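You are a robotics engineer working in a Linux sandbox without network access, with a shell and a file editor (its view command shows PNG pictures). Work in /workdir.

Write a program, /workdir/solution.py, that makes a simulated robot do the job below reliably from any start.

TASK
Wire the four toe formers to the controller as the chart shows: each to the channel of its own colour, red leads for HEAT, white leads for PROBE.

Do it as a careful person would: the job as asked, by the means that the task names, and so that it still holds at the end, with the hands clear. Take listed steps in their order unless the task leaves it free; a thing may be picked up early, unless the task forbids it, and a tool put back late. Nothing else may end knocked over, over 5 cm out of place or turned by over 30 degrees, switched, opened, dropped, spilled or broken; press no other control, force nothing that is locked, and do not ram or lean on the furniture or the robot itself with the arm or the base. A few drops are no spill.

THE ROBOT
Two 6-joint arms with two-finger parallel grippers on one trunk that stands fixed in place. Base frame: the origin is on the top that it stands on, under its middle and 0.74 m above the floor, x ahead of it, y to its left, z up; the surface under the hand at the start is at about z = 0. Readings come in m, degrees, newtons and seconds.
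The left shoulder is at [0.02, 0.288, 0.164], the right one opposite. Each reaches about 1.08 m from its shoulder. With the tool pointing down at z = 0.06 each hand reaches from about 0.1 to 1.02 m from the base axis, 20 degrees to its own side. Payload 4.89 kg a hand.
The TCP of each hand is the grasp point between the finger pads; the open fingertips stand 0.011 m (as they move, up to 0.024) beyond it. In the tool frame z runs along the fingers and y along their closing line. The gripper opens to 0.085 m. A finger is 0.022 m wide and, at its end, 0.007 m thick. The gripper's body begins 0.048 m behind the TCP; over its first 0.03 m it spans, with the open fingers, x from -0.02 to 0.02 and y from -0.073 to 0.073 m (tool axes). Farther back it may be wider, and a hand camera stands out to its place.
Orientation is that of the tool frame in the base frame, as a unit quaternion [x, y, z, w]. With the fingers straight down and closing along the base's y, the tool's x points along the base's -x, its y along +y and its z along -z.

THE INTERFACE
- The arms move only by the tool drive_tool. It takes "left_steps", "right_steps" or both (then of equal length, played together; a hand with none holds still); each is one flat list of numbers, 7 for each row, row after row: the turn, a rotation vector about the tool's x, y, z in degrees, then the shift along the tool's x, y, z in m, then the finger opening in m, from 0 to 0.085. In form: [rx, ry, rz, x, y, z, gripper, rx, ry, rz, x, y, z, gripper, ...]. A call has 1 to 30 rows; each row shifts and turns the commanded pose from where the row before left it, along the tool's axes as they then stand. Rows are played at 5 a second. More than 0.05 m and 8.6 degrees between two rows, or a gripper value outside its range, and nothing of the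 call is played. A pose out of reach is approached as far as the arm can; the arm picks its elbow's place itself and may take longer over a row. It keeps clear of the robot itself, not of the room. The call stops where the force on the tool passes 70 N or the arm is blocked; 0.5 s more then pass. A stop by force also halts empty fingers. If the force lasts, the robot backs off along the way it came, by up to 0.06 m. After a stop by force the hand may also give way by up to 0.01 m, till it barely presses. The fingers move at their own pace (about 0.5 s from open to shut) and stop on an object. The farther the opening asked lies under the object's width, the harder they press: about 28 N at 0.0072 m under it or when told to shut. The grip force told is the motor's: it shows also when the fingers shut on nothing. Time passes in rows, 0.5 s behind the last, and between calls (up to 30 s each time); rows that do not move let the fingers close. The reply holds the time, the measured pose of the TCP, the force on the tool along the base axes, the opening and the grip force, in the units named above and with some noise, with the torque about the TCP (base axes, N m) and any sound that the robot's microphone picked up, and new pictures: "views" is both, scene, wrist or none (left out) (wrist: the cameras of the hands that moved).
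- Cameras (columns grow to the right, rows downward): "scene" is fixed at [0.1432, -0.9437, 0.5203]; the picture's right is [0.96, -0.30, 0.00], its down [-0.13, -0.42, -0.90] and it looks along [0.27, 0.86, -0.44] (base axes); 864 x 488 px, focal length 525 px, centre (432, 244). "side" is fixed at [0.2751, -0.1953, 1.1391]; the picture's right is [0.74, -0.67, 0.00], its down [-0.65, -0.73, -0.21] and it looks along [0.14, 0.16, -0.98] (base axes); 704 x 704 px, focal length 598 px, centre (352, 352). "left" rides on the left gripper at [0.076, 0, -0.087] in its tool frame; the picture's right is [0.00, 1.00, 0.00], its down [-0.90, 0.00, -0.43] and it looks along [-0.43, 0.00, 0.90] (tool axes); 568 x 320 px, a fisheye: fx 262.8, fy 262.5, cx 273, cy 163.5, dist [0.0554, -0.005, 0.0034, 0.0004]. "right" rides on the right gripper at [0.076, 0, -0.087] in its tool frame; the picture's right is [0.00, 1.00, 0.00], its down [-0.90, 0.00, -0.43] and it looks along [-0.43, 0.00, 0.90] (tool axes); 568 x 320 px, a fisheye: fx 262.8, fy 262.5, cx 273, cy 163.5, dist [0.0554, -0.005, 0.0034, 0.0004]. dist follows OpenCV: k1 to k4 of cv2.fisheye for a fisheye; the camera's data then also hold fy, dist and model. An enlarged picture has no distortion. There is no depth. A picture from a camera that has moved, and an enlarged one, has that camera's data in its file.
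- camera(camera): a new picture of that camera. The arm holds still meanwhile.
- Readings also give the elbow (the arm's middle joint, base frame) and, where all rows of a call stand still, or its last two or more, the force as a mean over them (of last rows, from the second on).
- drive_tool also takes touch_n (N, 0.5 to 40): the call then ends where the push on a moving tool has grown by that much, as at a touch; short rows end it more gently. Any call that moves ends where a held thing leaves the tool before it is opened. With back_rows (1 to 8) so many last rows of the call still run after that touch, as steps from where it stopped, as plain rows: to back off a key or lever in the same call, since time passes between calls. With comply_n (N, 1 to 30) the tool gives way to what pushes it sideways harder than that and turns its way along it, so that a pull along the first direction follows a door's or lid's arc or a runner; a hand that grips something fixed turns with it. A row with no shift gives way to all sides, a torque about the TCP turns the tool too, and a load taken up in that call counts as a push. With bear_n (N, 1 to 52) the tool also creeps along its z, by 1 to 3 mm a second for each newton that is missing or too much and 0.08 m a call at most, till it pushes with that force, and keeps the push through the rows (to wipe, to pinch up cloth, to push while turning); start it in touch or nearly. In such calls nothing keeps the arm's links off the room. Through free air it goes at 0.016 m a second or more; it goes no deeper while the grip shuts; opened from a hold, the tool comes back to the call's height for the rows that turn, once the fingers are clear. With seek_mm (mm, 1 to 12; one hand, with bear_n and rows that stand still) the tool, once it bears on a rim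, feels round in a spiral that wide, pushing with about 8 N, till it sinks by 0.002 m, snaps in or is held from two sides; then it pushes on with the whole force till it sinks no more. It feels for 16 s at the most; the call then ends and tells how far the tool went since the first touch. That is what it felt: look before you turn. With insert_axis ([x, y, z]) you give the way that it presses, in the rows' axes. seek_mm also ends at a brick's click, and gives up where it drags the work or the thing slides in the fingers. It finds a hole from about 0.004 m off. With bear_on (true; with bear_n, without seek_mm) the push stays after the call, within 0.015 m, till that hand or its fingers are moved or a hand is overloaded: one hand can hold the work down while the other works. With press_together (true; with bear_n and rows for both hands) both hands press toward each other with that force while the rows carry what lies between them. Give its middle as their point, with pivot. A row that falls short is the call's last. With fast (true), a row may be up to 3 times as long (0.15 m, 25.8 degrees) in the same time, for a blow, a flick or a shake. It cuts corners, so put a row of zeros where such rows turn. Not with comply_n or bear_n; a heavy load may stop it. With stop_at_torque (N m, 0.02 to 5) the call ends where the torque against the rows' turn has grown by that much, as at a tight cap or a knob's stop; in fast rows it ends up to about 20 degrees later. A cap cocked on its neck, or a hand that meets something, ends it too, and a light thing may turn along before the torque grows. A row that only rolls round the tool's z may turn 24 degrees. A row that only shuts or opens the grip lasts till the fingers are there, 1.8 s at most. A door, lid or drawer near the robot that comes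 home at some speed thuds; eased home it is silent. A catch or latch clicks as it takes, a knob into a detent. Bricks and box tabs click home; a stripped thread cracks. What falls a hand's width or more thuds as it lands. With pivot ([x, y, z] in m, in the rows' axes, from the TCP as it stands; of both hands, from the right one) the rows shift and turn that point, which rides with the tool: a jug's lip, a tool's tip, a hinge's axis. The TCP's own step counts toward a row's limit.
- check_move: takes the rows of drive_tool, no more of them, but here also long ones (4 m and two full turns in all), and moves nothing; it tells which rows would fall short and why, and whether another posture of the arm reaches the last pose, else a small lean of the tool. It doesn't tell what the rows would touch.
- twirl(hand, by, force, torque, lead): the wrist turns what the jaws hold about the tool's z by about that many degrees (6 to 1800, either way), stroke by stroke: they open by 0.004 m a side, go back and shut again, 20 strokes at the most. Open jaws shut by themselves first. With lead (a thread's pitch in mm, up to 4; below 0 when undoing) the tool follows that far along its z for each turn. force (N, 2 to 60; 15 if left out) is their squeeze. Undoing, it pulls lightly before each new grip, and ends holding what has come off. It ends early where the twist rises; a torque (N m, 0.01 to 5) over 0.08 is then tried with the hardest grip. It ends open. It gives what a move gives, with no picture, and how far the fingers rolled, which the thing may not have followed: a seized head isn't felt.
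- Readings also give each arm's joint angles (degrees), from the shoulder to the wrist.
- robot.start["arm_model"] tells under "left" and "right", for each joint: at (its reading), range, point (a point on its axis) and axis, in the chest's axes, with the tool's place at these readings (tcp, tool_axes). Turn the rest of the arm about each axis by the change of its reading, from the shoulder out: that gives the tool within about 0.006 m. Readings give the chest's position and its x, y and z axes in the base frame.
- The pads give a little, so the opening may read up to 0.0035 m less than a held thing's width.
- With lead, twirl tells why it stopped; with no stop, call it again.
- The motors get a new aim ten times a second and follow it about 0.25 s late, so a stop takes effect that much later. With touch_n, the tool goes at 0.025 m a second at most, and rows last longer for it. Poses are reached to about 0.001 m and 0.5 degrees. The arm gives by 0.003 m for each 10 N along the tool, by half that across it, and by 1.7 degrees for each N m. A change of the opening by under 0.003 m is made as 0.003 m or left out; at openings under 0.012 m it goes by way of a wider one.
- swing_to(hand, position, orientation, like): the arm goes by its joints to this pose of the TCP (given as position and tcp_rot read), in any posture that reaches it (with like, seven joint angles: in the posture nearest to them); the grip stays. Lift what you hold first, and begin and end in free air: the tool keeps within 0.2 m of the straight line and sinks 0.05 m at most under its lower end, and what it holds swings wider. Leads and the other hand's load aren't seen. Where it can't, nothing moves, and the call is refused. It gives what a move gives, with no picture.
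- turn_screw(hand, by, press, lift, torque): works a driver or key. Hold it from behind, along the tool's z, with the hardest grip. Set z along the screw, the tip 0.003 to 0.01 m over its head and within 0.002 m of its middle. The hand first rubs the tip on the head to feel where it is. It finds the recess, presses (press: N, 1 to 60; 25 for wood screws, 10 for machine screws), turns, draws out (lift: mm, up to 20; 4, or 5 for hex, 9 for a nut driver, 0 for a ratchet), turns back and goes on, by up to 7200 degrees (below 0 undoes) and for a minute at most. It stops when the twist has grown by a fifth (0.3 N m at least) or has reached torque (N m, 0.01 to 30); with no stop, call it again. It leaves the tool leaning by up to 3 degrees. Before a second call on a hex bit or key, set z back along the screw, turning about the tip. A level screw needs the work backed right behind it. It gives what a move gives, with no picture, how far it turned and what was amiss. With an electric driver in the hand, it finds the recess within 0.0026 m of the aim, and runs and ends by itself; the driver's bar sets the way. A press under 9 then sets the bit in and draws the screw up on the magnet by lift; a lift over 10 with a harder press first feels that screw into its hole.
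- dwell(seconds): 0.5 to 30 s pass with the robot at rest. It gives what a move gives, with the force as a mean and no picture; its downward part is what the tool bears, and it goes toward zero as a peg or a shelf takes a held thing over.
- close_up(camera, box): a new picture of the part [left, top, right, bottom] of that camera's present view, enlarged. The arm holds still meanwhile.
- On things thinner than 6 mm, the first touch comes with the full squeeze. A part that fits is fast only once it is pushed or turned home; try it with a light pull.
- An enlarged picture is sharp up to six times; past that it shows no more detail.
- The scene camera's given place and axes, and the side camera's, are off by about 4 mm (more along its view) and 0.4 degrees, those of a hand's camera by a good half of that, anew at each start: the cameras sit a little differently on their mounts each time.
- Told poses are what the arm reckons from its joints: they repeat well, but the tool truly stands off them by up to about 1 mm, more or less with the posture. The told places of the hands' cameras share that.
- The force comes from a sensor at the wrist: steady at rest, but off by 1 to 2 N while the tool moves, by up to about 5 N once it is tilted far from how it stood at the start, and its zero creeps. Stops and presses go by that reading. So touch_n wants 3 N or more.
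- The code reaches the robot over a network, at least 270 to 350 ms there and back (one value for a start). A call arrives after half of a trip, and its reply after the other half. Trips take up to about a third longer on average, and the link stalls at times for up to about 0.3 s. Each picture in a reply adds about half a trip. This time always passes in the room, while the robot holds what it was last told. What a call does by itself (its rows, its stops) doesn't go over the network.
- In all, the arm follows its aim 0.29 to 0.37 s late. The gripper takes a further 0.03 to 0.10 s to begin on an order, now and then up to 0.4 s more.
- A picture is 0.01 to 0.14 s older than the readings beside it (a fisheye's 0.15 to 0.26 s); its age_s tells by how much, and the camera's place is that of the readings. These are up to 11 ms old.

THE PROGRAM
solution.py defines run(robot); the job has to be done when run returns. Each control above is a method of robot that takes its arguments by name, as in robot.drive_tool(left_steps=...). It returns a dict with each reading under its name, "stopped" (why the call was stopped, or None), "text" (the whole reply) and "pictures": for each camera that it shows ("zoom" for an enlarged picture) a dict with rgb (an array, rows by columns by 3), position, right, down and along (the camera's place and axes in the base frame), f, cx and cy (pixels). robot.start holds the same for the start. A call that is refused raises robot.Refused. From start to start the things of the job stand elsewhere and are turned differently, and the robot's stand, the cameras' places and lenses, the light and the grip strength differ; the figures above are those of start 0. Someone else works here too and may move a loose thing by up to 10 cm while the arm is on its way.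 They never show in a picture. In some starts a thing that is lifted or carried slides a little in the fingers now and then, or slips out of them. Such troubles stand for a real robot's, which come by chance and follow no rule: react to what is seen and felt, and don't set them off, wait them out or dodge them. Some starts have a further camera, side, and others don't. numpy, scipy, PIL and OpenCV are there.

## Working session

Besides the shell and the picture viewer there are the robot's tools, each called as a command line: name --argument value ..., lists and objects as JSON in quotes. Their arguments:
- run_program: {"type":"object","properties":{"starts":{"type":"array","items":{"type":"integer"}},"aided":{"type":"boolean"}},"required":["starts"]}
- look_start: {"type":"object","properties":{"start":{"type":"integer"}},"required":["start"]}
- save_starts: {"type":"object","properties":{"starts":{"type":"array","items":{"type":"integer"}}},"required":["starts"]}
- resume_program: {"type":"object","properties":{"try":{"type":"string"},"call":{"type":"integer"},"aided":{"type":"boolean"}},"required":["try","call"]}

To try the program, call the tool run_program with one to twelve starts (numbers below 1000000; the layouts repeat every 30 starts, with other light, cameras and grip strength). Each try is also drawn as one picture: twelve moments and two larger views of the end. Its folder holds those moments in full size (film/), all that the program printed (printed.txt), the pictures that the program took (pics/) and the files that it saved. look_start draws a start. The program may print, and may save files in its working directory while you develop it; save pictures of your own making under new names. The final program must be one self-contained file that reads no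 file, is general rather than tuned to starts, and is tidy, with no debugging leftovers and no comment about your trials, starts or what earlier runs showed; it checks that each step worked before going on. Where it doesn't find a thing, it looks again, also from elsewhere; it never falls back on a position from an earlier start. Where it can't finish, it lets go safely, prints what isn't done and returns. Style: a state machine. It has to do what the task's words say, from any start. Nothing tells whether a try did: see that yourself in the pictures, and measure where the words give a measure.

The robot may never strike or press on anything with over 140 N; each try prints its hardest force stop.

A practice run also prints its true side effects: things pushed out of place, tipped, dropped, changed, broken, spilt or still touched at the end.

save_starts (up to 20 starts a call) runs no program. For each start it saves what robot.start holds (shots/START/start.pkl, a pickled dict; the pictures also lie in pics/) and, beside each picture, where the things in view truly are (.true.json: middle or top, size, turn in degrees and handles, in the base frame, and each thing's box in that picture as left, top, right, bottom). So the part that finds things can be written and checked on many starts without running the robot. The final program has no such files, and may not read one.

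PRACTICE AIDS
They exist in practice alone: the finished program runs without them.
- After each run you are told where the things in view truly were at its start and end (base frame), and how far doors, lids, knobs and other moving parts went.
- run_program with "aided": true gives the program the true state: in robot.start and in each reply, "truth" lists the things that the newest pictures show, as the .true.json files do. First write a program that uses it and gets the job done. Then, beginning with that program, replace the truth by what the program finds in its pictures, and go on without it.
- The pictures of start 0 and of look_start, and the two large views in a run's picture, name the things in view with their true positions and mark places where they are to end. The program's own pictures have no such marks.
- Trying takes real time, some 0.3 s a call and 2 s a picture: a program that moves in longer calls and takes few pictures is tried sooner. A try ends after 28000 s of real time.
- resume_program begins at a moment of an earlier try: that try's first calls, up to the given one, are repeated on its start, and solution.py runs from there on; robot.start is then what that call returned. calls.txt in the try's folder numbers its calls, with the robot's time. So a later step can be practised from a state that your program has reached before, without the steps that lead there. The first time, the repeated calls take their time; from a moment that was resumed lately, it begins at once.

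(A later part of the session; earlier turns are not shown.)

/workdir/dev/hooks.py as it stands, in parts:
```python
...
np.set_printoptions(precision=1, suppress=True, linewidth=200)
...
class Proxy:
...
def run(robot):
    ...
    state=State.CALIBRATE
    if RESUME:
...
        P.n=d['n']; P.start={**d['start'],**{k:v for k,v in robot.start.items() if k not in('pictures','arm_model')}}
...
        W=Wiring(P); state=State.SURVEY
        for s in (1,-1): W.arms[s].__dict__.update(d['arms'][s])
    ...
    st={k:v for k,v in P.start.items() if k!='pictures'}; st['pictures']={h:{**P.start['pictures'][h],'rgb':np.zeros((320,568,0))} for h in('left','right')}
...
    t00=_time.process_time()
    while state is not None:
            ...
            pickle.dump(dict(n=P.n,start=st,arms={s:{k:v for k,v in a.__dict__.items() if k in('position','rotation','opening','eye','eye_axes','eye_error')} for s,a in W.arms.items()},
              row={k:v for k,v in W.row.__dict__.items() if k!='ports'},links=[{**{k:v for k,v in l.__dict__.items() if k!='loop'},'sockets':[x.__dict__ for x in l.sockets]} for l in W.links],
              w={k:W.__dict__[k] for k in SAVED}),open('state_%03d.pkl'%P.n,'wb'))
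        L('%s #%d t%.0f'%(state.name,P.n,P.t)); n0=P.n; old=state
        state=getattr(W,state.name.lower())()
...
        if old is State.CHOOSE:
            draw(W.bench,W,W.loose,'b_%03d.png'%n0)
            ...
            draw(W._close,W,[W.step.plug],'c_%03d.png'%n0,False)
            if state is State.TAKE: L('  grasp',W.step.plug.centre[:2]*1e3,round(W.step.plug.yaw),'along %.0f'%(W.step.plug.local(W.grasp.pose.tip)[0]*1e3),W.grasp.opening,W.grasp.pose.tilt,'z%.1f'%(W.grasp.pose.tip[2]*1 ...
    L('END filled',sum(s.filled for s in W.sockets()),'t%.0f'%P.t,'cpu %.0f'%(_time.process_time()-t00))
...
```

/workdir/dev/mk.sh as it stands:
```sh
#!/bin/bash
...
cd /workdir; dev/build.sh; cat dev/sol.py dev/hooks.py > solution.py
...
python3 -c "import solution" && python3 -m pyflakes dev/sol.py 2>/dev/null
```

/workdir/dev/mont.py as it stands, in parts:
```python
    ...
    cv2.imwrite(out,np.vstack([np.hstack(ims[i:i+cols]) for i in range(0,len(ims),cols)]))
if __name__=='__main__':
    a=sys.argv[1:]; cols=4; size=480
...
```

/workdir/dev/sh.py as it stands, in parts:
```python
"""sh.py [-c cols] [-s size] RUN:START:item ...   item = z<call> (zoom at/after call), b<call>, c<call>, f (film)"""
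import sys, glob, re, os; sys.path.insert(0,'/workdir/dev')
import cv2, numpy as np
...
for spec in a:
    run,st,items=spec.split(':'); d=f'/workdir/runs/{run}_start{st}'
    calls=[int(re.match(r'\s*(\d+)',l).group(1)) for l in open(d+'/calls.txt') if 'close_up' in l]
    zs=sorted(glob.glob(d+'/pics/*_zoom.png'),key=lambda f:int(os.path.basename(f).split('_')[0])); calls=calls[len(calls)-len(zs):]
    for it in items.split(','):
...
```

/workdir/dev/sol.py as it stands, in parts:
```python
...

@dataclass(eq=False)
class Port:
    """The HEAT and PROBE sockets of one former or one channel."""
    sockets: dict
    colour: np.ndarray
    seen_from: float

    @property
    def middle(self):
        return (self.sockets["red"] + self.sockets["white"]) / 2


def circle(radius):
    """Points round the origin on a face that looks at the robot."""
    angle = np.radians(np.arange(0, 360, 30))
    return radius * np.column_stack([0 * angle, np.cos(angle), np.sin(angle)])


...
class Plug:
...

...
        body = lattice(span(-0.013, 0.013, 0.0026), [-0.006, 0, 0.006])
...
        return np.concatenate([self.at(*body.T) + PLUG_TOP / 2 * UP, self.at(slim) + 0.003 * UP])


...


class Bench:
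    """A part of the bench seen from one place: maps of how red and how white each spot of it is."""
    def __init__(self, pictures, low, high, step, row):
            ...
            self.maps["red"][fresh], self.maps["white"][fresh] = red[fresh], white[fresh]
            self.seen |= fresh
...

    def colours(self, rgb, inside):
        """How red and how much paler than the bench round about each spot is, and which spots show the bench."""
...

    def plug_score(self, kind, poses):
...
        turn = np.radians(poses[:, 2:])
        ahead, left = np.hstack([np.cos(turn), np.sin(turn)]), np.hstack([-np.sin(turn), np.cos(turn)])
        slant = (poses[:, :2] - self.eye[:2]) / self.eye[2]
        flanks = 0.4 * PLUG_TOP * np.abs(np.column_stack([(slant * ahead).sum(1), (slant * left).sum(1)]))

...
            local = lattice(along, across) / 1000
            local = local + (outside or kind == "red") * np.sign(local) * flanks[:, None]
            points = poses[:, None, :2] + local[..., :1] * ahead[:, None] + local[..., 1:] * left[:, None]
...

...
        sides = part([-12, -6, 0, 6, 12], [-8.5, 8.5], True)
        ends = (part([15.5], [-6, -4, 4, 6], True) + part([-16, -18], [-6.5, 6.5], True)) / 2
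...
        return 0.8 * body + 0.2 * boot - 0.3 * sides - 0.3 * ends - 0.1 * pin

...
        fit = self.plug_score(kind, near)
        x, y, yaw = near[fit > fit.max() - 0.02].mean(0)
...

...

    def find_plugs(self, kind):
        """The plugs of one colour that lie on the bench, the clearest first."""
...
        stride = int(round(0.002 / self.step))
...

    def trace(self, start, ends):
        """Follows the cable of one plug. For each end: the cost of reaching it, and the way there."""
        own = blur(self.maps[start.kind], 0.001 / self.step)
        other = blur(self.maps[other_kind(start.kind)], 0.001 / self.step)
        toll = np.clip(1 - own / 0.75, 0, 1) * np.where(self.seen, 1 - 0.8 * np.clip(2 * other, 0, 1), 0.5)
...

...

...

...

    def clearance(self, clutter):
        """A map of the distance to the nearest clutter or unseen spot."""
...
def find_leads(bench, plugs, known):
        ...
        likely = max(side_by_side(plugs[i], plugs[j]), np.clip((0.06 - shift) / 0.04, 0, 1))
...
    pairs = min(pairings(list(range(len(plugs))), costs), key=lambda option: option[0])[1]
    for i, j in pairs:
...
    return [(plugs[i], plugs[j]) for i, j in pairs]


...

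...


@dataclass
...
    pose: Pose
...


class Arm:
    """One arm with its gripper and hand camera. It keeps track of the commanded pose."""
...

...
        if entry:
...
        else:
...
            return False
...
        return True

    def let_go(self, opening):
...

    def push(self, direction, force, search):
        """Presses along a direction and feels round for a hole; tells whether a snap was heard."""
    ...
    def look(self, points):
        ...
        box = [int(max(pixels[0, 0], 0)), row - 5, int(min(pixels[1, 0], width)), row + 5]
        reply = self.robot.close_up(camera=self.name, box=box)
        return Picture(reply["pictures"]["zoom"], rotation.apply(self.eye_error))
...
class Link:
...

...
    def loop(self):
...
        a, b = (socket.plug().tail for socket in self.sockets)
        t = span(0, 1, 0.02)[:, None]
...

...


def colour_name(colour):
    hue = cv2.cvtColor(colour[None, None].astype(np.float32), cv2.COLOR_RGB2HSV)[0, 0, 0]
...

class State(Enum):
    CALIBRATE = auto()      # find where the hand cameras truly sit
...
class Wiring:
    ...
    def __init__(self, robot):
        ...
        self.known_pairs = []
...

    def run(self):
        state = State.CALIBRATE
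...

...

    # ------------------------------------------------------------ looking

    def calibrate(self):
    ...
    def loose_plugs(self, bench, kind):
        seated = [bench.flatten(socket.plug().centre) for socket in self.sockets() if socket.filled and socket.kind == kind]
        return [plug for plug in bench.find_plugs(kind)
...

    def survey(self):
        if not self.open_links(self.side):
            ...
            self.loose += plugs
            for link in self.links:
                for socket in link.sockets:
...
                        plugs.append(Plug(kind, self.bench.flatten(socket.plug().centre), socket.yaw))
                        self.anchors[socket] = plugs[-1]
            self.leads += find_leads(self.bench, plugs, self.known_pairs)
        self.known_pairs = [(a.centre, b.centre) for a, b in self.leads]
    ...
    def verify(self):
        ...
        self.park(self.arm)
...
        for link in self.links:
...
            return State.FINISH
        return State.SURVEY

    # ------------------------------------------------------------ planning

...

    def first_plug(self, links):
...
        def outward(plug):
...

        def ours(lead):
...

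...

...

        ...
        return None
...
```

View /workdir/v/a.png

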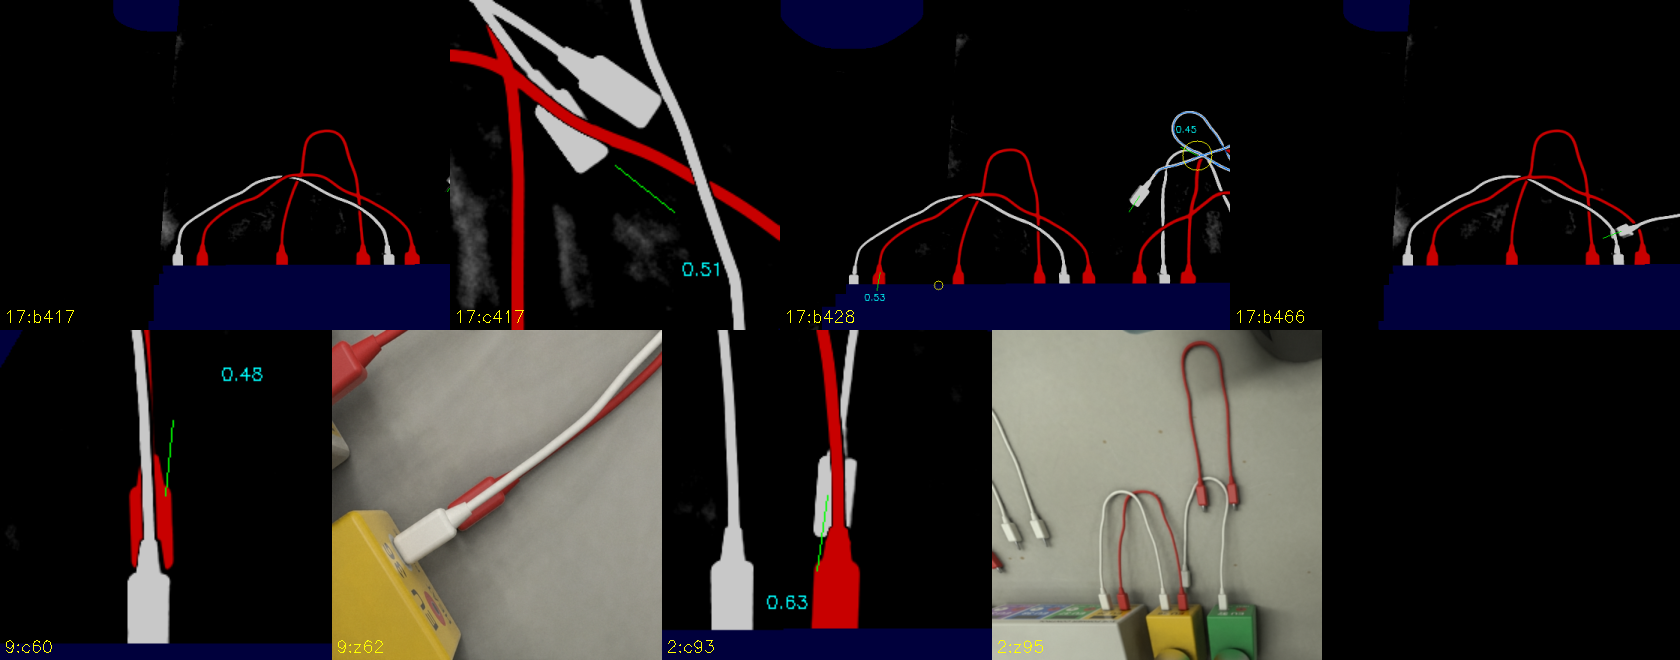

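```bash
cd /workdir; cp -r src src_v1; python3 - <<'EOF'
import re
def sub(path, old, new, count=1):
    s=open(path).read(); assert s.count(old)>=1, (path, old[:60]); open(path,'w').write(s.replace(old,new,count))
def between(path, a, b, new):
    s=open(path).read(); i=s.index(a); j=s.index(b,i) if b else len(s); open(path,'w').write(s[:i]+new+s[j:])

H='src/a_head.py'
between(H,'# Handling.',None,'''# Handling. Heights are those of the fingertips.
WORK_TILT = 12.0        # keeps the gripper's body off the controller while a plug goes in
BENCH_HEIGHT = 0.0022   # just clear of the bench
CABLE_HEIGHT = 0.0057   # just clear of a cable that lies on it
PLUG_HEIGHT = 0.0164    # just clear of a plug that lies on it
CARRY_HEIGHT = 0.065    # a carried plug passes over those already plugged in
PUSH_FORCES = (30.0, 34.0, 34.0, 34.0)
CLOSE_EYE, SURVEY_EYE = 0.337, 0.505
MAX_SETBACKS = 12       # for one lead, before the other work goes first
MAX_TURNS = 4           # the arms work in turns, each on its own side
''')
sub(H,'from enum import Enum, auto\n','from enum import Enum, auto\nfrom functools import cached_property\n')

B='src/e_bench.py'
between(B,'    def outline(self):','class Bench','''    def outline(self, cable=0.0):
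        """Points on top of the body, the pin, the boot and so much of the cable."""
        body = lattice(span(-0.013, 0.013, 0.0026), [-0.006, 0, 0.006])
        slim = np.concatenate([span(-0.024 - cable, -0.016, 0.004), span(0.016, 0.014 + PIN_LENGTH[self.kind], 0.004)])
        return np.concatenate([self.at(*body.T) + PLUG_TOP / 2 * UP, self.at(slim) + 0.003 * UP])


def other_kind(kind):
    return KINDS[1 - KINDS.index(kind)]


''')
sub(B,'''            self.seen |= fresh

''','''            self.seen |= fresh
        edge = np.ones((int(0.002 / step) | 1,) * 2)
        self.hidden = {kind: np.minimum(cv2.dilate(self.maps[other_kind(kind)], edge), 1 - self.maps[kind]) for kind in KINDS}

''')
between(B,'    def plug_score(','    def trace(','''    def plug_score(self, kind, poses):
        """How well a plug's outline fits at each (x, y, yaw); a cable of the other colour may hide a part of it."""
        turn = np.radians(poses[:, 2:])
        ahead, left = np.hstack([np.cos(turn), np.sin(turn)]), np.hstack([-np.sin(turn), np.cos(turn)])
        slant = (poses[:, :2] - self.eye[:2]) / self.eye[2]
        flanks = 0.4 * PLUG_TOP * np.abs(np.column_stack([(slant * ahead).sum(1), (slant * left).sum(1)]))

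        def part(along, across, outside=False, maps=self.maps):
            local = lattice(along, across) / 1000
            local = local + (outside or kind == "red") * np.sign(local) * flanks[:, None]
            points = poses[:, None, :2] + local[..., :1] * ahead[:, None] + local[..., 1:] * left[:, None]
            return self.value(maps[kind], points).mean(1)

        body_spots = [-12.5, -8, -4, 0, 4, 8, 12.5], [-5.5, -2, 2, 5.5]
        boot_spots = [-16, -19, -22], [-1.5, 0, 1.5]
        hidden = part(*body_spots, maps=self.hidden)
        body = part(*body_spots) / np.maximum(1 - hidden, 0.45) - 0.3 * hidden
        boot = part(*boot_spots) + 0.4 * part(*boot_spots, maps=self.hidden)
        sides = part([-12, -6, 0, 6, 12], [-8.5, 8.5], True)
        ends = (part([15.5], [-6, -4, 4, 6], True) + part([-16, -18], [-6.5, 6.5], True)) / 2
        pin = part([17, 20, 23], [-1.5, 0, 1.5], True)
        return 0.8 * body + 0.2 * boot - 0.3 * sides - 0.3 * ends - 0.1 * pin

    def fit_plug(self, kind, poses):
        """The plug that fits best at or next to one of the poses."""
        near = poses[np.argmax(self.plug_score(kind, poses))] + lattice(*[span(-0.002, 0.002, 0.0004)] * 2, span(-9, 9, 1.5))
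        fit = self.plug_score(kind, near)
        x, y, yaw = near[fit > fit.max() - 0.02].mean(0)
        return Plug(kind, np.array([x, y, PLUG_TOP / 2]), wrap(yaw), float(fit.max()))

    def find_again(self, plug):
        """A plug near the place where it was seen before."""
        poses = [*plug.centre[:2], plug.yaw] + lattice(*[span(-0.008, 0.008, 0.001)] * 2, span(-20, 20, 5))
        return self.fit_plug(plug.kind, poses)

    def find_plugs(self, kind):
        """The plugs of one colour that lie on the bench, the clearest first."""
        size = (int(0.009 / self.step) | 1,) * 2
        own, hidden = cv2.blur(self.maps[kind], size), cv2.blur(self.hidden[kind], size)
        stride = int(round(0.002 / self.step))
        spots = self.grid[::stride, ::stride][((own + hidden > 0.7) & (own > 0.2))[::stride, ::stride], :2]
        yaws = np.arange(-180.0, 180.0, 10.0)
        poses = np.column_stack([np.repeat(spots, len(yaws), 0), np.tile(yaws, len(spots))])
        scores = self.plug_score(kind, poses)
        plugs = []
        while len(poses) and scores.max() > 0.35:
            plug = self.fit_plug(kind, poses[[np.argmax(scores)]])
            if plug.score > 0.45:
                plugs.append(plug)
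            along, across = plug.local(poses * [1, 1, 0])
            keep = (np.abs(along) > 0.024) | (np.abs(across) > 0.012)
            poses, scores = poses[keep], scores[keep]
        return sorted(plugs, key=lambda plug: -plug.score)

''')
sub(B,"self.maps[KINDS[1 - KINDS.index(start.kind)]]","self.maps[other_kind(start.kind)]")
between(B,'    def crowding(','    def clearance(','''    def area(self, mask, place, back, front, half_width):
        """The area in square mm that a mask covers within a box round a plug, or round a place given like one."""
        along, across = place.local(self.grid[mask])
        return np.sum((back < along) & (along < front) & (np.abs(across) < half_width)) * (self.step * 1000) ** 2

    def crowding(self, clutter, place, along, opening):
        """The area that clutter covers between and under the fingers of a grasp."""
        return self.area(clutter, place, along - PAD_HALF_WIDTH - 0.003, along + PAD_HALF_WIDTH + 0.003, opening / 2 + 0.005)

    def bare_spots(self, pose):
        """Places near a pose where the shut fingers can come down on no cable, the best first."""
        ahead, left = heading_axes(pose.yaw)
        shifts = lattice(*[span(-0.036, 0.036, 0.003)] * 2)
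        footprint = lattice(span(-0.014, 0.014, 0.002), span(-0.010, 0.010, 0.002))
        points = pose.tip + (shifts[:, None] + footprint) @ np.array([ahead, left])
        covered = self.value(np.maximum(*self.maps.values()), points).mean(1)
        cost = 0.5 * covered + np.linalg.norm(shifts, axis=1) + 0.5 * np.maximum(shifts[:, 0], 0)
        return pose.tip + shifts[np.argsort(cost)] @ np.array([ahead, left])

''')
between(B,'        costs[i, j] = min(traces',None,'''        costs[i, j] = min(traces[i][j][0], traces[j][i][0], UNTRACED_COST) - 5.0 * likely
    pairs = min(pairings(list(range(len(plugs))), costs), key=lambda option: option[0])[1]
    for i, j in pairs:
        (there, way), (back, way_back) = traces[i][j], traces[j][i]
        if min(there, back) < UNTRACED_COST:
            plugs[i].cable = way if there < back else way_back[::-1]
            plugs[j].cable = plugs[i].cable[::-1]
    return [(plugs[i], plugs[j]) for i, j in pairs]
''')
sub(H,'''in the units of Bench.trace
''','''in the units of Bench.trace
UNTRACED_COST = 23.0    # of pairing two plugs whose cable cannot be followed all the way
''')

A='src/f_arm.py'
sub(A,'''class Arm:''','''def clearing(height, tilt):
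    """The height of the fingertips at which their lowest edge is at the given one."""
    return height + PAD_HALF_WIDTH * np.sin(np.radians(abs(tilt)))


@dataclass
class Grasp:
    """Where the fingers close. With an entry, they come down shut there and push hanging cables aside on the way."""
    pose: Pose
    opening: float
    entry: Pose = None


class Arm:''')
sub(A,'''    def push(self''','''    def take(self, grasp):
        """Brings the fingers down to a grasp and shuts them; tells whether they got there."""
        pose, entry = grasp.pose, grasp.entry
        if entry:
            free = (self.move(entry.at_height(0.12), entry.at_height(0.042), opening=0.0, rest=0)
                    and self.move(entry, pose.at_height(entry.tip[2]), stride=0.005, rest=0, touch_n=7.0))
            self.grip(grasp.opening)
        else:
            free = self.move(pose.at_height(0.12), pose.at_height(0.024), opening=grasp.opening, rest=0)
        if free and not self.move(pose, stride=0.004, touch_n=5.0):
            self.move(self.pose.shifted(0.0005 * UP), rest=0)
        if not free or self.tip[2] > pose.tip[2] + 0.004:
            return False
        self.grip(0.0)
        return True

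    def let_go(self, opening):
        self.grip(opening)
        self.move(self.pose.shifted(0.03 * UP), stride=0.015, rest=0)

    def push(self''')

J='src/g_job.py'
between(J,'    def loop(self):','def colour_name','''    @cached_property
    def loop(self):
        """About where the lead will hang once both plugs are in, as a closed outline."""
        a, b = (socket.plug().tail for socket in self.sockets)
        t = span(0, 1, 0.02)[:, None]
        ahead = heading_axes(self.sockets[0].yaw)[0]
        curves = [a + (b - a) * t * t * (3 - 2 * t) - ahead * 3 * t * (1 - t) * pull for pull in span(0.05, 0.25, 0.01)]
        curve = min(curves, key=lambda c: abs(np.linalg.norm(np.diff(c, axis=0), axis=1).sum() - CABLE_LENGTH))
        return np.vstack([a + 0.1 * ahead, curve, b + 0.1 * ahead])[:, :2].astype(np.float32)

    def cover(self, point):
        """How much the finished lead hinders the taking of a plug that lies at a point."""
        within = cv2.pointPolygonTest(self.loop, (float(point[0]), float(point[1])), True)
        depth = (self.middle - point) @ heading_axes(self.sockets[0].yaw)[0]
        stiffness = np.interp(depth, [0.06, 0.09], [2.5, 1.0])
        return stiffness * np.clip((0.028 - abs(within)) / 0.012, 0, 1) + 0.3 * (within > 0)


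''')
sub(J,'''class State(Enum):''','''@dataclass
class Opening:
    """A way to begin a link: its first step, where the other plug then comes to lie, and what speaks against it."""
    step: Step
    mate: Plug
    mate_rest: np.ndarray
    cost: float

    def cost_between(self, finished, waiting):
        """The cost once some links are finished and while some plugs still wait on the bench."""
        drag = np.linspace(self.mate.centre, self.mate_rest, 6)[1:]
        bumped = sum(min(gap(place, plug.centre) for place in drag) < 0.028 for plug in waiting)
        covered = sum(link.cover(self.step.plug.centre) + 1.3 * link.cover(self.mate_rest) for link in finished)
        return self.cost + covered + 0.7 * bumped


class State(Enum):''')
between(J,'        self.fruitless_looks = 0\n        self.blocked','    def run(self)','''        self.turns, self.fruitless_looks = 0, 0
        self.troubles = []      # places where a grasp failed or was not possible
        self.step, self.grasp, self.hold = None, None, None

''')
sub(J,'''    # ------------------------------------------------------------ looking
''','''    def troubles_at(self, point):
        return sum(gap(point, place) < 0.01 for place in self.troubles)

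    # ------------------------------------------------------------ looking
''')
between(J,'        return [plug for plug in bench.find_plugs(kind)','    def survey','''        return [plug for plug in bench.find_plugs(kind)
                if all(gap(plug.centre, place) > (0.016 if plug.score > 0.65 else 0.028) for place in seated)]

''')
between(J,'            for link in self.open_links(self.side):\n                for socket','            self.leads +=','''            for link in self.links:
                for socket in link.sockets:
                    if link.kind == kind and socket.filled and link.free:
                        plugs.append(Plug(kind, self.bench.flatten(socket.plug().centre), socket.yaw))
                        self.anchors[socket] = plugs[-1]
''')
between(J,'        if self.side == -1:\n            return State.FINISH','    # ------------------------------------------------------------ planning','''        self.side, self.turns, self.fruitless_looks = -self.side, self.turns + 1, 0
        for link in self.links:
            link.setbacks = 0
        if self.turns == MAX_TURNS or not any(link.free for link in self.links):
            return State.FINISH
        return State.SURVEY

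''')
between(J,'    def first_plug(','    def finish(','''    def first_plug(self, links):
        """The first step of that order of work in which the plugs are easiest to take."""
        def outward(plug):
            return self.side * self.row.across(plug.centre)

        def ours(lead):
            beyond = [plug for plug in self.loose if plug.kind == lead[0].kind and plug not in lead and plug.score > 0.6
                      and outward(plug) > (outward(lead[0]) + outward(lead[1])) / 2]
            return len(beyond) < 2 * sum(link.kind == lead[0].kind for link in links)

        leads = [lead for lead in self.leads if all(plug in self.loose for plug in lead) and ours(lead)]
        openings = {(link, lead): self.openings(link, lead) for link in links for lead in leads if link.kind == lead[0].kind}
        hindrance = {plug: self.hindrance(plug) for lead in leads for plug in lead}

        def plan(order):
            total, steps = 0.0, []
            finished = [link for link in self.links if not link.free]
            waiting = [plug for lead in leads for plug in lead]
            for link, lead in order:
                waiting = [plug for plug in waiting if plug not in lead]
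                costs = [way.cost_between(finished, waiting) + (not steps) * (hindrance[way.step.plug] + 0.4 * hindrance[way.mate])
                         for way in openings[link, lead]]
                total += min(costs) + 0.3 * sum(done.side == link.side and done.width > link.width + 0.05 for done in finished)
                steps.append(openings[link, lead][int(np.argmin(costs))].step)
                finished.append(link)
            return total, steps[0]

        for count in range(len(links), 0, -1):
            plans = [plan(order) for order in itertools.permutations(openings, count)
                     if len(set(itertools.chain(*order))) == 2 * count]
            if plans:
                return min(plans, key=lambda option: option[0])[1]
        return None

    def openings(self, link, lead):
        """The two ways to begin a link with a lead without crossing its cable.

        The other plug stays where it is if the lead is spread by the right amount. With less, the stiff
        cable pushes it ahead; with more, it is dragged along.
        """
        row, plugs, ways = self.row, left_first(lead), []
        for plug, mate, socket, aside in zip(plugs, plugs[::-1], link.sockets, (-1, 1)):
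            spread = aside * (mate.centre - socket.place) @ row.left
            cost = 12 * max(0.0, 0.09 - spread) + 2.0 * (spread < 0.02) + 6 * gap(link.middle, mate.centre) ** 2
            if gap(mate.centre, socket.place) > 0.30:
                rest = row.point(-0.125, row.across(socket.place) + np.sign(spread) * aside * 0.21, PLUG_TOP / 2)
                cost += 0.4
            else:
                pushed = np.interp(spread, [0.04, 0.075], [0.7, 0.0]) * max(0.0, -row.depth(plug.centre) - 0.03)
                rest = mate.centre + (0.005 + pushed) * row.ahead - 0.006 * aside * row.left
            ways.append(Opening(Step(link, plug, socket), mate, rest, cost))
        return ways

    def hindrance(self, plug):
        crowded = self.bench.crowding(self.bench.clutter(plug), plug, -0.004, 0.018) > 20
        return 0.8 * crowded + 3.0 * self.troubles_at(plug.centre)

    def obstacles(self, plugs):
        """Points on what the hand must not touch: the housings, loose plugs, seated ones and their stiff cable ends."""
        seated = [socket.plug().outline(0.024) for socket in self.sockets() if socket.filled]
        return np.concatenate([self.row.roof()] + seated + [plug.outline() for plug in plugs if plug.score > 0.6])

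    def best_spot(self, spots, yaw):
        """That one of some places for the present plug which is near, clear, in reach and leaves its cable slack."""
        plug, bench = self.step.plug, self.bench
        clutter = bench.clutter(plug) & ~bench.stroke(plug.cable[:25], 0.008)
        body = spots[:, None] + span(-0.02, 0.02, 0.01)[:, None] * heading_axes(yaw)[0]
        score = np.minimum(bench.value(bench.clearance(clutter), body).min(1), 0.028)
        score -= 0.1 * np.linalg.norm(spots - plug.centre, axis=1) + np.maximum(0, self.row.depth(spots) + 0.085)
        score -= np.maximum(0, 0.315 - np.linalg.norm(spots[:, :2] - self.arm.base[:2], axis=1))
        if self.step.anchor:
            score -= np.maximum(0, np.linalg.norm(spots - self.step.anchor.place, axis=1) - 0.26)
        for place in self.troubles:
            score -= 0.01 * (np.linalg.norm(spots - place, axis=1) < 0.025)
        return spots[np.argmax(score)]

    def entry_for(self, view, pose, height, obstacles):
        """Where the shut fingers can come down beside the cables over a pose, to slide in at the given height."""
        for spot in view.bare_spots(pose)[:60]:
            entry = Pose(at_height(spot, clearing(height, pose.tilt)), pose.yaw, pose.tilt)
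            halfway = entry.shifted(at_height(pose.tip - spot, 0) / 2)
            if not entry.touches(obstacles, 0.0) and not halfway.touches(obstacles, 0.0):
                return entry
        return pose.at_height(clearing(height, pose.tilt))

    def plan_grasp(self, view, plug, obstacles):
        """The least crowded grasp of a plug that is in reach and has nothing in the hand's way, if there is one."""
        clutter = view.clutter(plug)
        failed_before = self.troubles_at(plug.centre) > 0
        overhung = view.area(clutter, plug, -0.028, 0.042, 0.018) > 12
        crowding = {(along, opening): view.crowding(clutter, plug, along, opening)
                    for opening in ((0.022, 0.019) if overhung else (0.026, 0.022, 0.019)) for along in (-0.004, -0.001, -0.008)}
        for tilt in (WORK_TILT, 0.0, -12.0, -25.0):
            for along, opening in sorted(crowding, key=lambda grip: crowding[grip] > 6):
                crowded = failed_before or crowding[along, opening] > 6
                pose = Pose(at_height(plug.at(along), clearing(CABLE_HEIGHT if crowded else BENCH_HEIGHT, tilt)), plug.yaw, tilt)
                if pose.touches(obstacles, opening):
                    continue
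                if not self.arm.reaches(pose.at_height(0.12), pose):
                    break
                return Grasp(pose, opening, self.entry_for(view, pose, PLUG_HEIGHT, obstacles) if crowded or overhung else None)
        return None

    def plan_pinch(self, plug, obstacles, pull):
        """A grasp of a plug's cable, near the plug and away from other things, if there is one."""
        cable = np.column_stack([plug.cable, np.zeros(len(plug.cable))])
        clutter = self.bench.clutter(plug) & ~self.bench.stroke(cable[:40], 0.008)
        places = [Plug(plug.kind, cable[i], yaw_of(cable[i - 3] - cable[i + 3])) for i in range(5, 30)]
        places.sort(key=lambda place: self.bench.crowding(clutter, place, 0.0, 0.016) + 1500 * gap(place.centre, plug.tail)
                    + 150 * self.troubles_at(place.centre))
        for place, tilt in itertools.product(places, (0.0, WORK_TILT, -15.0, -28.0)):
            pose = Pose(at_height(place.centre, clearing(0.001, tilt)), wrap(place.yaw + 180 * (abs(place.yaw) > 110)), tilt)
            if not pose.touches(obstacles, 0.016) and self.arm.reaches(pose.at_height(0.12), pose, pose.shifted(pull)):
                view = self.close_view(pose.tip, pose.yaw)
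                return Grasp(pose, 0.016, self.entry_for(view, pose, CABLE_HEIGHT + 0.003, obstacles))
        return None

    # ------------------------------------------------------------ handling

    def close_view(self, point, yaw):
        self.arm.move(self.arm.camera_over(point, CLOSE_EYE, float(np.clip(yaw, -60, 60))), opening=0.026, rest=2)
        picture = self.arm.look(point + lattice([-0.055, 0.055], [-0.055, 0.055], [0]))
        return Bench([picture], point - 0.055, point + 0.055, 0.0005, self.row)

    def inspect(self):
        expected = self.step.plug
        troubles = self.troubles_at(expected.centre)
        view = self.close_view(expected.centre, expected.yaw)
        plug = view.find_again(expected)
        if plug.score < 0.55:
            self.setback("the plug is not where it was seen")
            self.troubles.append(expected.centre)
            return State.TUG if troubles else State.SURVEY
        plug.cable, self.step.plug = expected.cable, plug
        others = [other for kind in KINDS for other in self.loose_plugs(view, kind) if gap(other.centre, plug.centre) > 0.01]
        others += [other for other in self.loose if gap(other.centre, plug.centre) > 0.04]
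        self.grasp = None if troubles % 3 == 2 else self.plan_grasp(view, plug, self.obstacles(others))
        if self.grasp:
            return State.TAKE
        self.troubles.append(plug.centre)
        return State.TUG if troubles or self.step.anchor else State.CHOOSE

    def holding(self):
        return abs(self.arm.width - BODY_WIDTH) < 0.0015

    def holding_pose(self, plug, pitch=0.0):
        """The pose in which the held plug lies as given, or is pitched up about the end of its pin."""
        nose = BODY_LENGTH / 2 + PIN_LENGTH[plug.kind]
        along, rise = self.hold
        offset = Rotation.from_euler("ZY", [plug.yaw, -pitch], degrees=True).apply([along - nose, 0, rise])
        return Pose(plug.at(nose) + offset, plug.yaw, self.grasp.pose.tilt + pitch)

    def take(self):
        arm, plug = self.arm, self.step.plug
        if arm.take(self.grasp) and self.holding():
            self.hold = plug.local(arm.tip)[0], arm.tip[2] - plug.centre[2]
            return State.CARRY if self.grasp.pose.tilt == WORK_TILT else State.PUT_DOWN
        self.setback("the grasp failed")
        self.troubles.append(plug.centre)
        arm.let_go(self.grasp.opening)
        return State.SURVEY

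    def lost(self):
        self.setback("the plug slipped out of the fingers")
        self.arm.let_go(0.022)
        return State.SURVEY

    def carry(self):
        plug, socket, row = self.step.plug, self.step.socket, self.row
        depth = min(row.depth(plug.centre), -0.075)
        lane = [Plug(plug.kind, at_height(plug.centre, CARRY_HEIGHT), plug.yaw),
                Plug(plug.kind, row.point(depth, row.across(plug.centre), CARRY_HEIGHT), plug.yaw),
                Plug(plug.kind, row.point(max(depth, -0.115), row.across(socket.place), CARRY_HEIGHT), row.yaw)]
        standoff = self.holding_pose(socket.plug(PIN_LENGTH[plug.kind] + 0.014))
        arrived = self.arm.move(*map(self.holding_pose, lane), standoff.shifted(0.015 * UP), standoff, stride=0.025, rest=2)
        if not self.holding():
            return self.lost()
        if not arrived:
            self.setback("the way to the socket was not free")
            return State.PUT_DOWN
        return State.INSERT

    def insert(self):
        """A plug that hangs nose down jams, and the hand then ends up high: the next push pitches it up."""
        arm, socket, row = self.arm, self.step.socket, self.row
        picture = arm.look([socket.place + 0.016 * UP, socket.place - 0.08 * row.ahead])
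        place, contrast = find_hole(picture, socket.place, socket.kind, 0.005)
        if contrast > 0.4:
            socket.place = place
        short, pitch = PIN_LENGTH[socket.kind] + 0.006, 3.0
        for attempt, force in enumerate(PUSH_FORCES):
            ready = self.holding_pose(socket.plug(short), pitch)
            if not (arm.move(ready, stride=0.01, rest=0) and self.holding()):
                break
            if arm.push(row.ahead, force, 10.0 if attempt else 7.0):
                socket.pushed_home = socket.filled = True
                return State.RELEASE
            rise = arm.tip[2] - ready.tip[2]
            pitch = max(pitch + (6.0 if rise > 0.0008 else -4.0 if rise < -0.002 else 2.0), -2.0)
            arm.move(arm.pose.shifted((ready.tip - arm.tip) @ row.ahead * row.ahead), stride=0.01, rest=0)
        if not self.holding():
            return self.lost()
        self.setback("the plug did not snap in")
        return State.PUT_DOWN

    def release(self):
        self.arm.let_go(0.019)
        seat = self.bench.flatten(self.step.socket.plug().centre)
        self.known_pairs = [tuple(seat if gap(place, self.step.plug.centre) < 0.015 else place for place in pair)
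                            for pair in self.known_pairs]
        self.troubles = []
        return State.SURVEY

    def put_down(self):
        arm, plug, row, here = self.arm, self.step.plug, self.row, self.arm.pose
        zone = lattice(span(-0.22, -0.07, 0.005), row.across(plug.centre) + span(-0.2, 0.2, 0.005))
        spot = self.best_spot(np.array([row.point(*place, PLUG_TOP / 2) for place in zone]), row.yaw)
        goal = self.holding_pose(Plug(plug.kind, spot, row.yaw))
        back = here.shifted(-max(0.0, row.depth(here.tip) + 0.07) * row.ahead)
        arm.move(here.at_height(CARRY_HEIGHT), back.at_height(CARRY_HEIGHT), goal.at_height(CARRY_HEIGHT),
                 goal.shifted(0.015 * UP), stride=0.025, rest=0)
        arm.move(arm.pose.at_height(goal.tip[2]), stride=0.004, touch_n=3.0)
        self.step.link.setbacks += 1
        arm.let_go(0.022)
        return State.SURVEY

    def tug(self):
        arm, plug = self.arm, self.step.plug
        self.setback("the plug is hemmed in; pulling it clear")
        spots = plug.at(*lattice(span(-0.075, -0.02, 0.005), span(-0.05, 0.05, 0.005)).T)
        pull = self.best_spot(spots, plug.yaw) - plug.centre + 0.004 * UP
        obstacles = self.obstacles([other for other in self.loose if gap(other.centre, plug.centre) > 0.01])
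        pinch = self.plan_pinch(plug, obstacles, pull)
        if pinch is None:
            return State.SURVEY
        self.troubles.append(pinch.pose.tip)
        if arm.take(pinch) and 0.001 < arm.width < 0.009:
            here = arm.pose
            if not arm.move(here.shifted(0.004 * UP), here.shifted(pull), stride=0.003, rest=0, touch_n=4.0):
                arm.move(arm.pose.shifted(-0.2 * at_height(pull, 0)), stride=0.005, rest=0)
        arm.let_go(pinch.opening)
        return State.SURVEY

''')
K='dev/hooks.py'
sub(K,"W.opening,W.grasp.tilt)","W.grasp.opening,W.grasp.pose.tilt,'z%.1f'%(W.grasp.pose.tip[2]*1e3),'entry' if W.grasp.entry else '',np.array(W.step.plug.local(W.grasp.entry.tip))*1e3 if W.grasp.entry else '','%.2f'%W.step.plug.score)")
sub(K,"W.step.plug.local(W.grasp.tip)","W.step.plug.local(W.grasp.pose.tip)")
sub(K,"SAVED=('side','known_pairs','fruitless_looks','blocked','missed')","SAVED=('side','known_pairs','fruitless_looks','troubles','turns')")
sub(K,"{**l.__dict__,'sockets'","{**{k:v for k,v in l.__dict__.items() if k!='loop'},'sockets'")
between(K,"    if RESUME:","        W=Wiring(P); state","""    if RESUME:
        d=min([pickle.loads(base64.b64decode(r)) for r in RESUME],key=lambda d:sum(np.linalg.norm(d['arms'][s]['position']-robot.start[h+'_position']) for s,h in((1,'left'),(-1,'right'))))
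        P.n=d['n']; P.start={**d['start'],**{k:v for k,v in robot.start.items() if k not in('pictures','arm_model')}}
        for l in d['links']: l['setbacks']=0
        d['w']['fruitless_looks']=0
""")
sub(K,"        state=getattr(W,state.name.lower())()\n","        state=getattr(W,state.name.lower())()\n        if old is State.VERIFY and ONE_SIDE and state is State.SURVEY and W.turns>t0: state=None\n        if P.n>nstart+MAXCALLS: state=None\n")
sub(K,"    t00=","    t0=W.turns; nstart=P.n\n    t00=")
sub(K,"RESUME=None","RESUME=None; ONE_SIDE=False; MAXCALLS=480")
open('dev/mk.sh','w').write('''#!/bin/bash
# mk.sh [RUN:START:CALL ...]  -> solution.py with development hooks
cd /workdir; dev/build.sh; cat dev/sol.py dev/hooks.py > solution.py
if [ -n "$1" ]; then echo "ONE_SIDE=True; MAXCALLS=${MAXCALLS:-170}; RESUME=[" >> solution.py
for a in "$@"; do IFS=: read r s c <<< "$a"; echo "'$(base64 -w0 runs/${r}_start$s/state_$(printf %03d $c).pkl)'," >> solution.py; done; echo "]" >> solution.py; fi
python3 -c "import solution" && python3 -m pyflakes dev/sol.py 2>/dev/null
''')
EOF
dev/mk.sh; cat dev/t_off.py; cat dev/util.py; ls runs/010_start9/pics | head -8; head -c 600 $(ls runs/010_start9/pics/*zoom.json | head -1)
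```

```text
# offline smoke test of the planning on saved pictures
import sys; sys.path.insert(0,'dev')
from sol import *
import pickle, time
np.set_printoptions(precision=0, suppress=True, linewidth=200)
for st in [0, 2, 3, 5, 9, 10, 13, 14, 15, 17, 18, 19]:
  D=pickle.load(open(f'runs/007_start{st}/data.pkl','rb'))
  class R: start=pickle.load(open(f'shots/{st}/start.pkl','rb'))
  W=Wiring(R); ports=merge_ports([p for s in (1,-1) for p in find_ports(Picture(D['pan',s]))]); W.row=Row(ports); W.links=make_links(W.row,pair_by_colour(ports))
  for s in (1,-1):
    W.side=s; t=time.time(); W.known_pairs=[]
    def vb(*a):
      pics=[Picture(c) for c in D['mos',s]]; eye=pics[0].position
      W.bench=Bench(pics, eye - [0.22, 0.40, 0], eye + [0.31, 0.40, 0], 0.001, W.row)
    W.view_bench=vb; W.survey(); W.choose(); S=W.step
    print(st,s,'%.1fs'%(time.time()-t),S.link.name,S.plug.centre[:2]*1e3,S.socket.place[1:2]*1e3,[W.hindrance(p) for p in W.loose].count(1.5),W.free_spot().centre[:2]*1e3)
import numpy as np, cv2, json, pickle
def load(path):
    d=json.load(open(path+'.json'))
    for k in ('position','right','down','along','dist'):
        if k in d: d[k]=np.array(d[k],float)
    d['rgb']=cv2.imread(path+'.png')[:,:,::-1].copy()
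    return d
def axes(c):
    A=np.array([c['right'],c['down'],c['along']],float)
    U,_,V=np.linalg.svd(A); return U@V
def project(c,P):
    q=(np.asarray(P,float)-c['position'])@axes(c).T
    if c.get('model')=='fisheye':
        r=np.hypot(q[...,0],q[...,1]); th=np.arctan2(r,q[...,2]); k=c['dist']; t2=th*th
        s=th*(1+t2*(k[0]+t2*(k[1]+t2*(k[2]+t2*k[3]))))/np.maximum(r,1e-9)
    else: s=1/q[...,2]
    return np.stack([c['cx']+c['f']*q[...,0]*s,c['cy']+c.get('fy',c['f'])*q[...,1]*s],-1)
def ray(c,uv):
    uv=np.asarray(uv,float)
    x=(uv[...,0]-c['cx'])/c['f']; y=(uv[...,1]-c['cy'])/c.get('fy',c['f'])
    if c.get('model')=='fisheye':
        rd=np.hypot(x,y); th=rd.copy(); k=c['dist']
        for _ in range(12):
            t2=th*th; th=rd/(1+t2*(k[0]+t2*(k[1]+t2*(k[2]+t2*k[3]))))
        s=np.sin(th)/np.maximum(rd,1e-9); d=np.stack([x*s,y*s,np.cos(th)],-1)
    else:
        d=np.stack([x,y,np.ones_like(x)],-1); d/=np.linalg.norm(d,axis=-1,keepdims=True)
    return d@axes(c)
def onz(c,uv,z):
    d=ray(c,uv); t=(z-c['position'][2])/d[...,2]; return c['position']+d*t[...,None]
def onx(c,uv,x):
    d=ray(c,uv); t=(x-c['position'][0])/d[...,0]; return c['position']+d*t[...,None]
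def tri(obs):
    A=np.zeros((3,3));b=np.zeros(3)
    for c,uv in obs:
        d=ray(c,uv); M=np.eye(3)-np.outer(d,d); A+=M; b+=M@c['position']
    return np.linalg.solve(A,b)
def warp(c,P):
    uv=project(c,P).astype(np.float32)
    return cv2.remap(c['rgb'],uv[...,0],uv[...,1],cv2.INTER_CUBIC)
def save(p,rgb): cv2.imwrite(p,np.ascontiguousarray(rgb[...,::-1]) if rgb.ndim==3 else rgb)
000_left.json
000_left.png
000_right.json
000_right.png
000_scene.json
000_scene.png
000_side.json
000_side.png
{"position": [0.2548, 0.1703, 0.2302], "right": [0.0, 1.0, -0.0003], "down": [0.904, 0.0, 0.4275], "along": [0.4275, -0.0003, -0.904], "f": 1002.0, "cx": 288.0, "cy": 86.4, "age_s": 0.214}
```

```bash
cd /workdir; cat > dev/replay.py <<'EOF'
"""replay.py [-d] RUN:START[:n1,n2]  offline survey+choose on saved pictures; -d draws to v/a.png"""
import sys,os,re,glob,pickle,time; sys.path.insert(0,'/workdir/dev'); os.chdir('/workdir')
src=open('dev/sol.py').read()+open('dev/hooks.py').read(); exec(src)
import builtins, util
L=lambda *a:None
def zooms(d):
    calls=[int(re.match(r'\s*(\d+)',l).group(1)) for l in open(d+'/calls.txt') if 'close_up' in l]
    zs=sorted(glob.glob(d+'/pics/*_zoom.png'),key=lambda f:int(os.path.basename(f).split('_')[0]))
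    return dict(zip(calls[len(calls)-len(zs):],zs))
def restore(d,n):
    D=pickle.load(open(d+'/state_%03d.pkl'%n,'rb'))
    class R: start=D['start']
    W=Wiring(R)
    for s in (1,-1): W.arms[s].__dict__.update(D['arms'][s])
    W.row=Row.__new__(Row); W.row.__dict__.update(D['row'])
    W.links=[Link(**{**l,'setbacks':0,'sockets':[Socket(**x) for x in l['sockets']]}) for l in D['links']]
    W.__dict__.update(D['w']); Z=zooms(d)
    def pic(c,yaw=0): return Picture(util.load(Z[c][:-4]),tool_rotation(yaw).apply(W.arm.eye_error))
    def vb(*a):
        cs=sorted(c for c in Z if c>n)[:2]; pics=[pic(c) for c in cs]; eye=pics[0].position*[1,1,0]
        W.bench=Bench(pics, eye - [0.22, 0.40, 0], eye + [0.31, 0.40, 0], 0.001, W.row)
    W.view_bench=vb; W.pic=pic; W.Z=Z
    return W
if __name__=='__main__':
    a=sys.argv[1:]; dr=a[0]=='-d'; a=a[dr:]; ims=[]
    for spec in a:
        run,st,*ns=spec.split(':'); d=f'runs/{run}_start{st}'
        ns=[int(x) for x in ns[0].split(',')] if ns else sorted(int(f[-7:-4]) for f in glob.glob(d+'/state_*'))
        for n in ns:
            W=restore(d,n); t=time.time()
            if W.survey() is not State.CHOOSE: continue
            W.choose(); S=W.step
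            builtins.print(st,n,'%.1fs'%(time.time()-t),len(W.leads),'leads',[round(p.score,2) for p in W.loose if p.score<0.75],*((S.link.name,'2nd' if S.anchor else '1st',S.plug.centre[:2]*1e3,round(S.plug.yaw),round(S.plug.score,2),'to %.0f'%(S.socket.place[1]*1e3)) if S else ()))
            if dr:
                draw(W.bench,W,W.loose,'v/t.png'); im=cv2.resize(cv2.imread('v/t.png')[40:480,100:700],None,fx=.68,fy=.68,interpolation=cv2.INTER_AREA); cv2.putText(im,f'{st}:{n}',(4,290),0,0.55,(0,255,255),1); ims.append(im)
    if dr:
        ims+=[ims[0]*0]*(-len(ims)%4); cv2.imwrite('v/a.png',np.vstack([np.hstack(ims[i:i+4]) for i in range(0,len(ims),4)]))
EOF
python3 dev/replay.py -d 010:9:12,27,42,57,293 010:2:12,72,87 010:5:139,171,201,261 010:17:12,42,72,144 010:3:12,120,229,303
```

```text
9 12 1.4s 5 leads [0.72] yellow PROBE 1st [387.9 127.1] -14 0.97 to 1
9 27 1.2s 5 leads [0.73] yellow PROBE 2nd [399.8 163.9] 43 0.96 to 102
9 42 1.2s 4 leads [0.72] green HEAT 1st [372.   43.9] -5 0.84 to -35
9 57 1.2s 4 leads [0.73, 0.7, 0.47] yellow HEAT 2nd [428.7 101.1] 0 0.7 to 132
9 293 1.0s 2 leads [0.72, 0.56, 0.49] blue PROBE 2nd [ 421.5 -155.7] 10 0.83 to -388
2 12 1.3s 5 leads [0.71] green HEAT 1st [338.1 149.3] -20 0.81 to 66
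2 72 1.0s 3 leads [0.71] green PROBE 1st [402.4 240.3] -9 0.93 to 36
2 87 0.8s 2 leads [0.71]
5 139 1.4s 4 leads [0.74, 0.47] purple PROBE 1st [ 408.9 -103.7] 37 0.98 to -240
5 171 1.0s 3 leads [0.73, 0.52] purple HEAT 1st [ 353.  -192.1] 0 0.79 to -109
5 201 0.9s 2 leads [0.73, 0.73, 0.49] blue HEAT 1st [ 353.5 -191.9] -1 0.73 to -48
5 261 0.8s 2 leads [0.75, 0.57, 0.53, 0.51] blue HEAT 1st [ 342.9 -192.4] -172 0.53 to -309
17 12 1.4s 5 leads [0.63, 0.53] yellow HEAT 1st [407.2  96.2] -32 0.94 to 131
17 42 1.1s 4 leads [0.62] yellow PROBE 1st [363.    4.5] 13 0.93 to 101
17 72 1.0s 3 leads [0.62] green PROBE 1st [353.6 165.5] 50 0.97 to -63
17 144 1.0s 2 leads [0.67, 0.49, 0.49, 0.62] green PROBE 1st [366.8 146.4] 34 0.62 to -63
3 12 1.4s 5 leads [0.59, 0.5] yellow PROBE 1st [429.4 144.3] 29 0.95 to 97
3 120 0.9s 2 leads [0.59, 0.5, 0.5] green HEAT 2nd [324.5 226.1] 58 0.83 to 328
3 229 0.8s 1 leads [0.74, 0.48]
3 303 0.7s 1 leads [0.51, 0.46] blue HEAT 2nd [ 427.7 -316.5] -53 0.86 to 3
```

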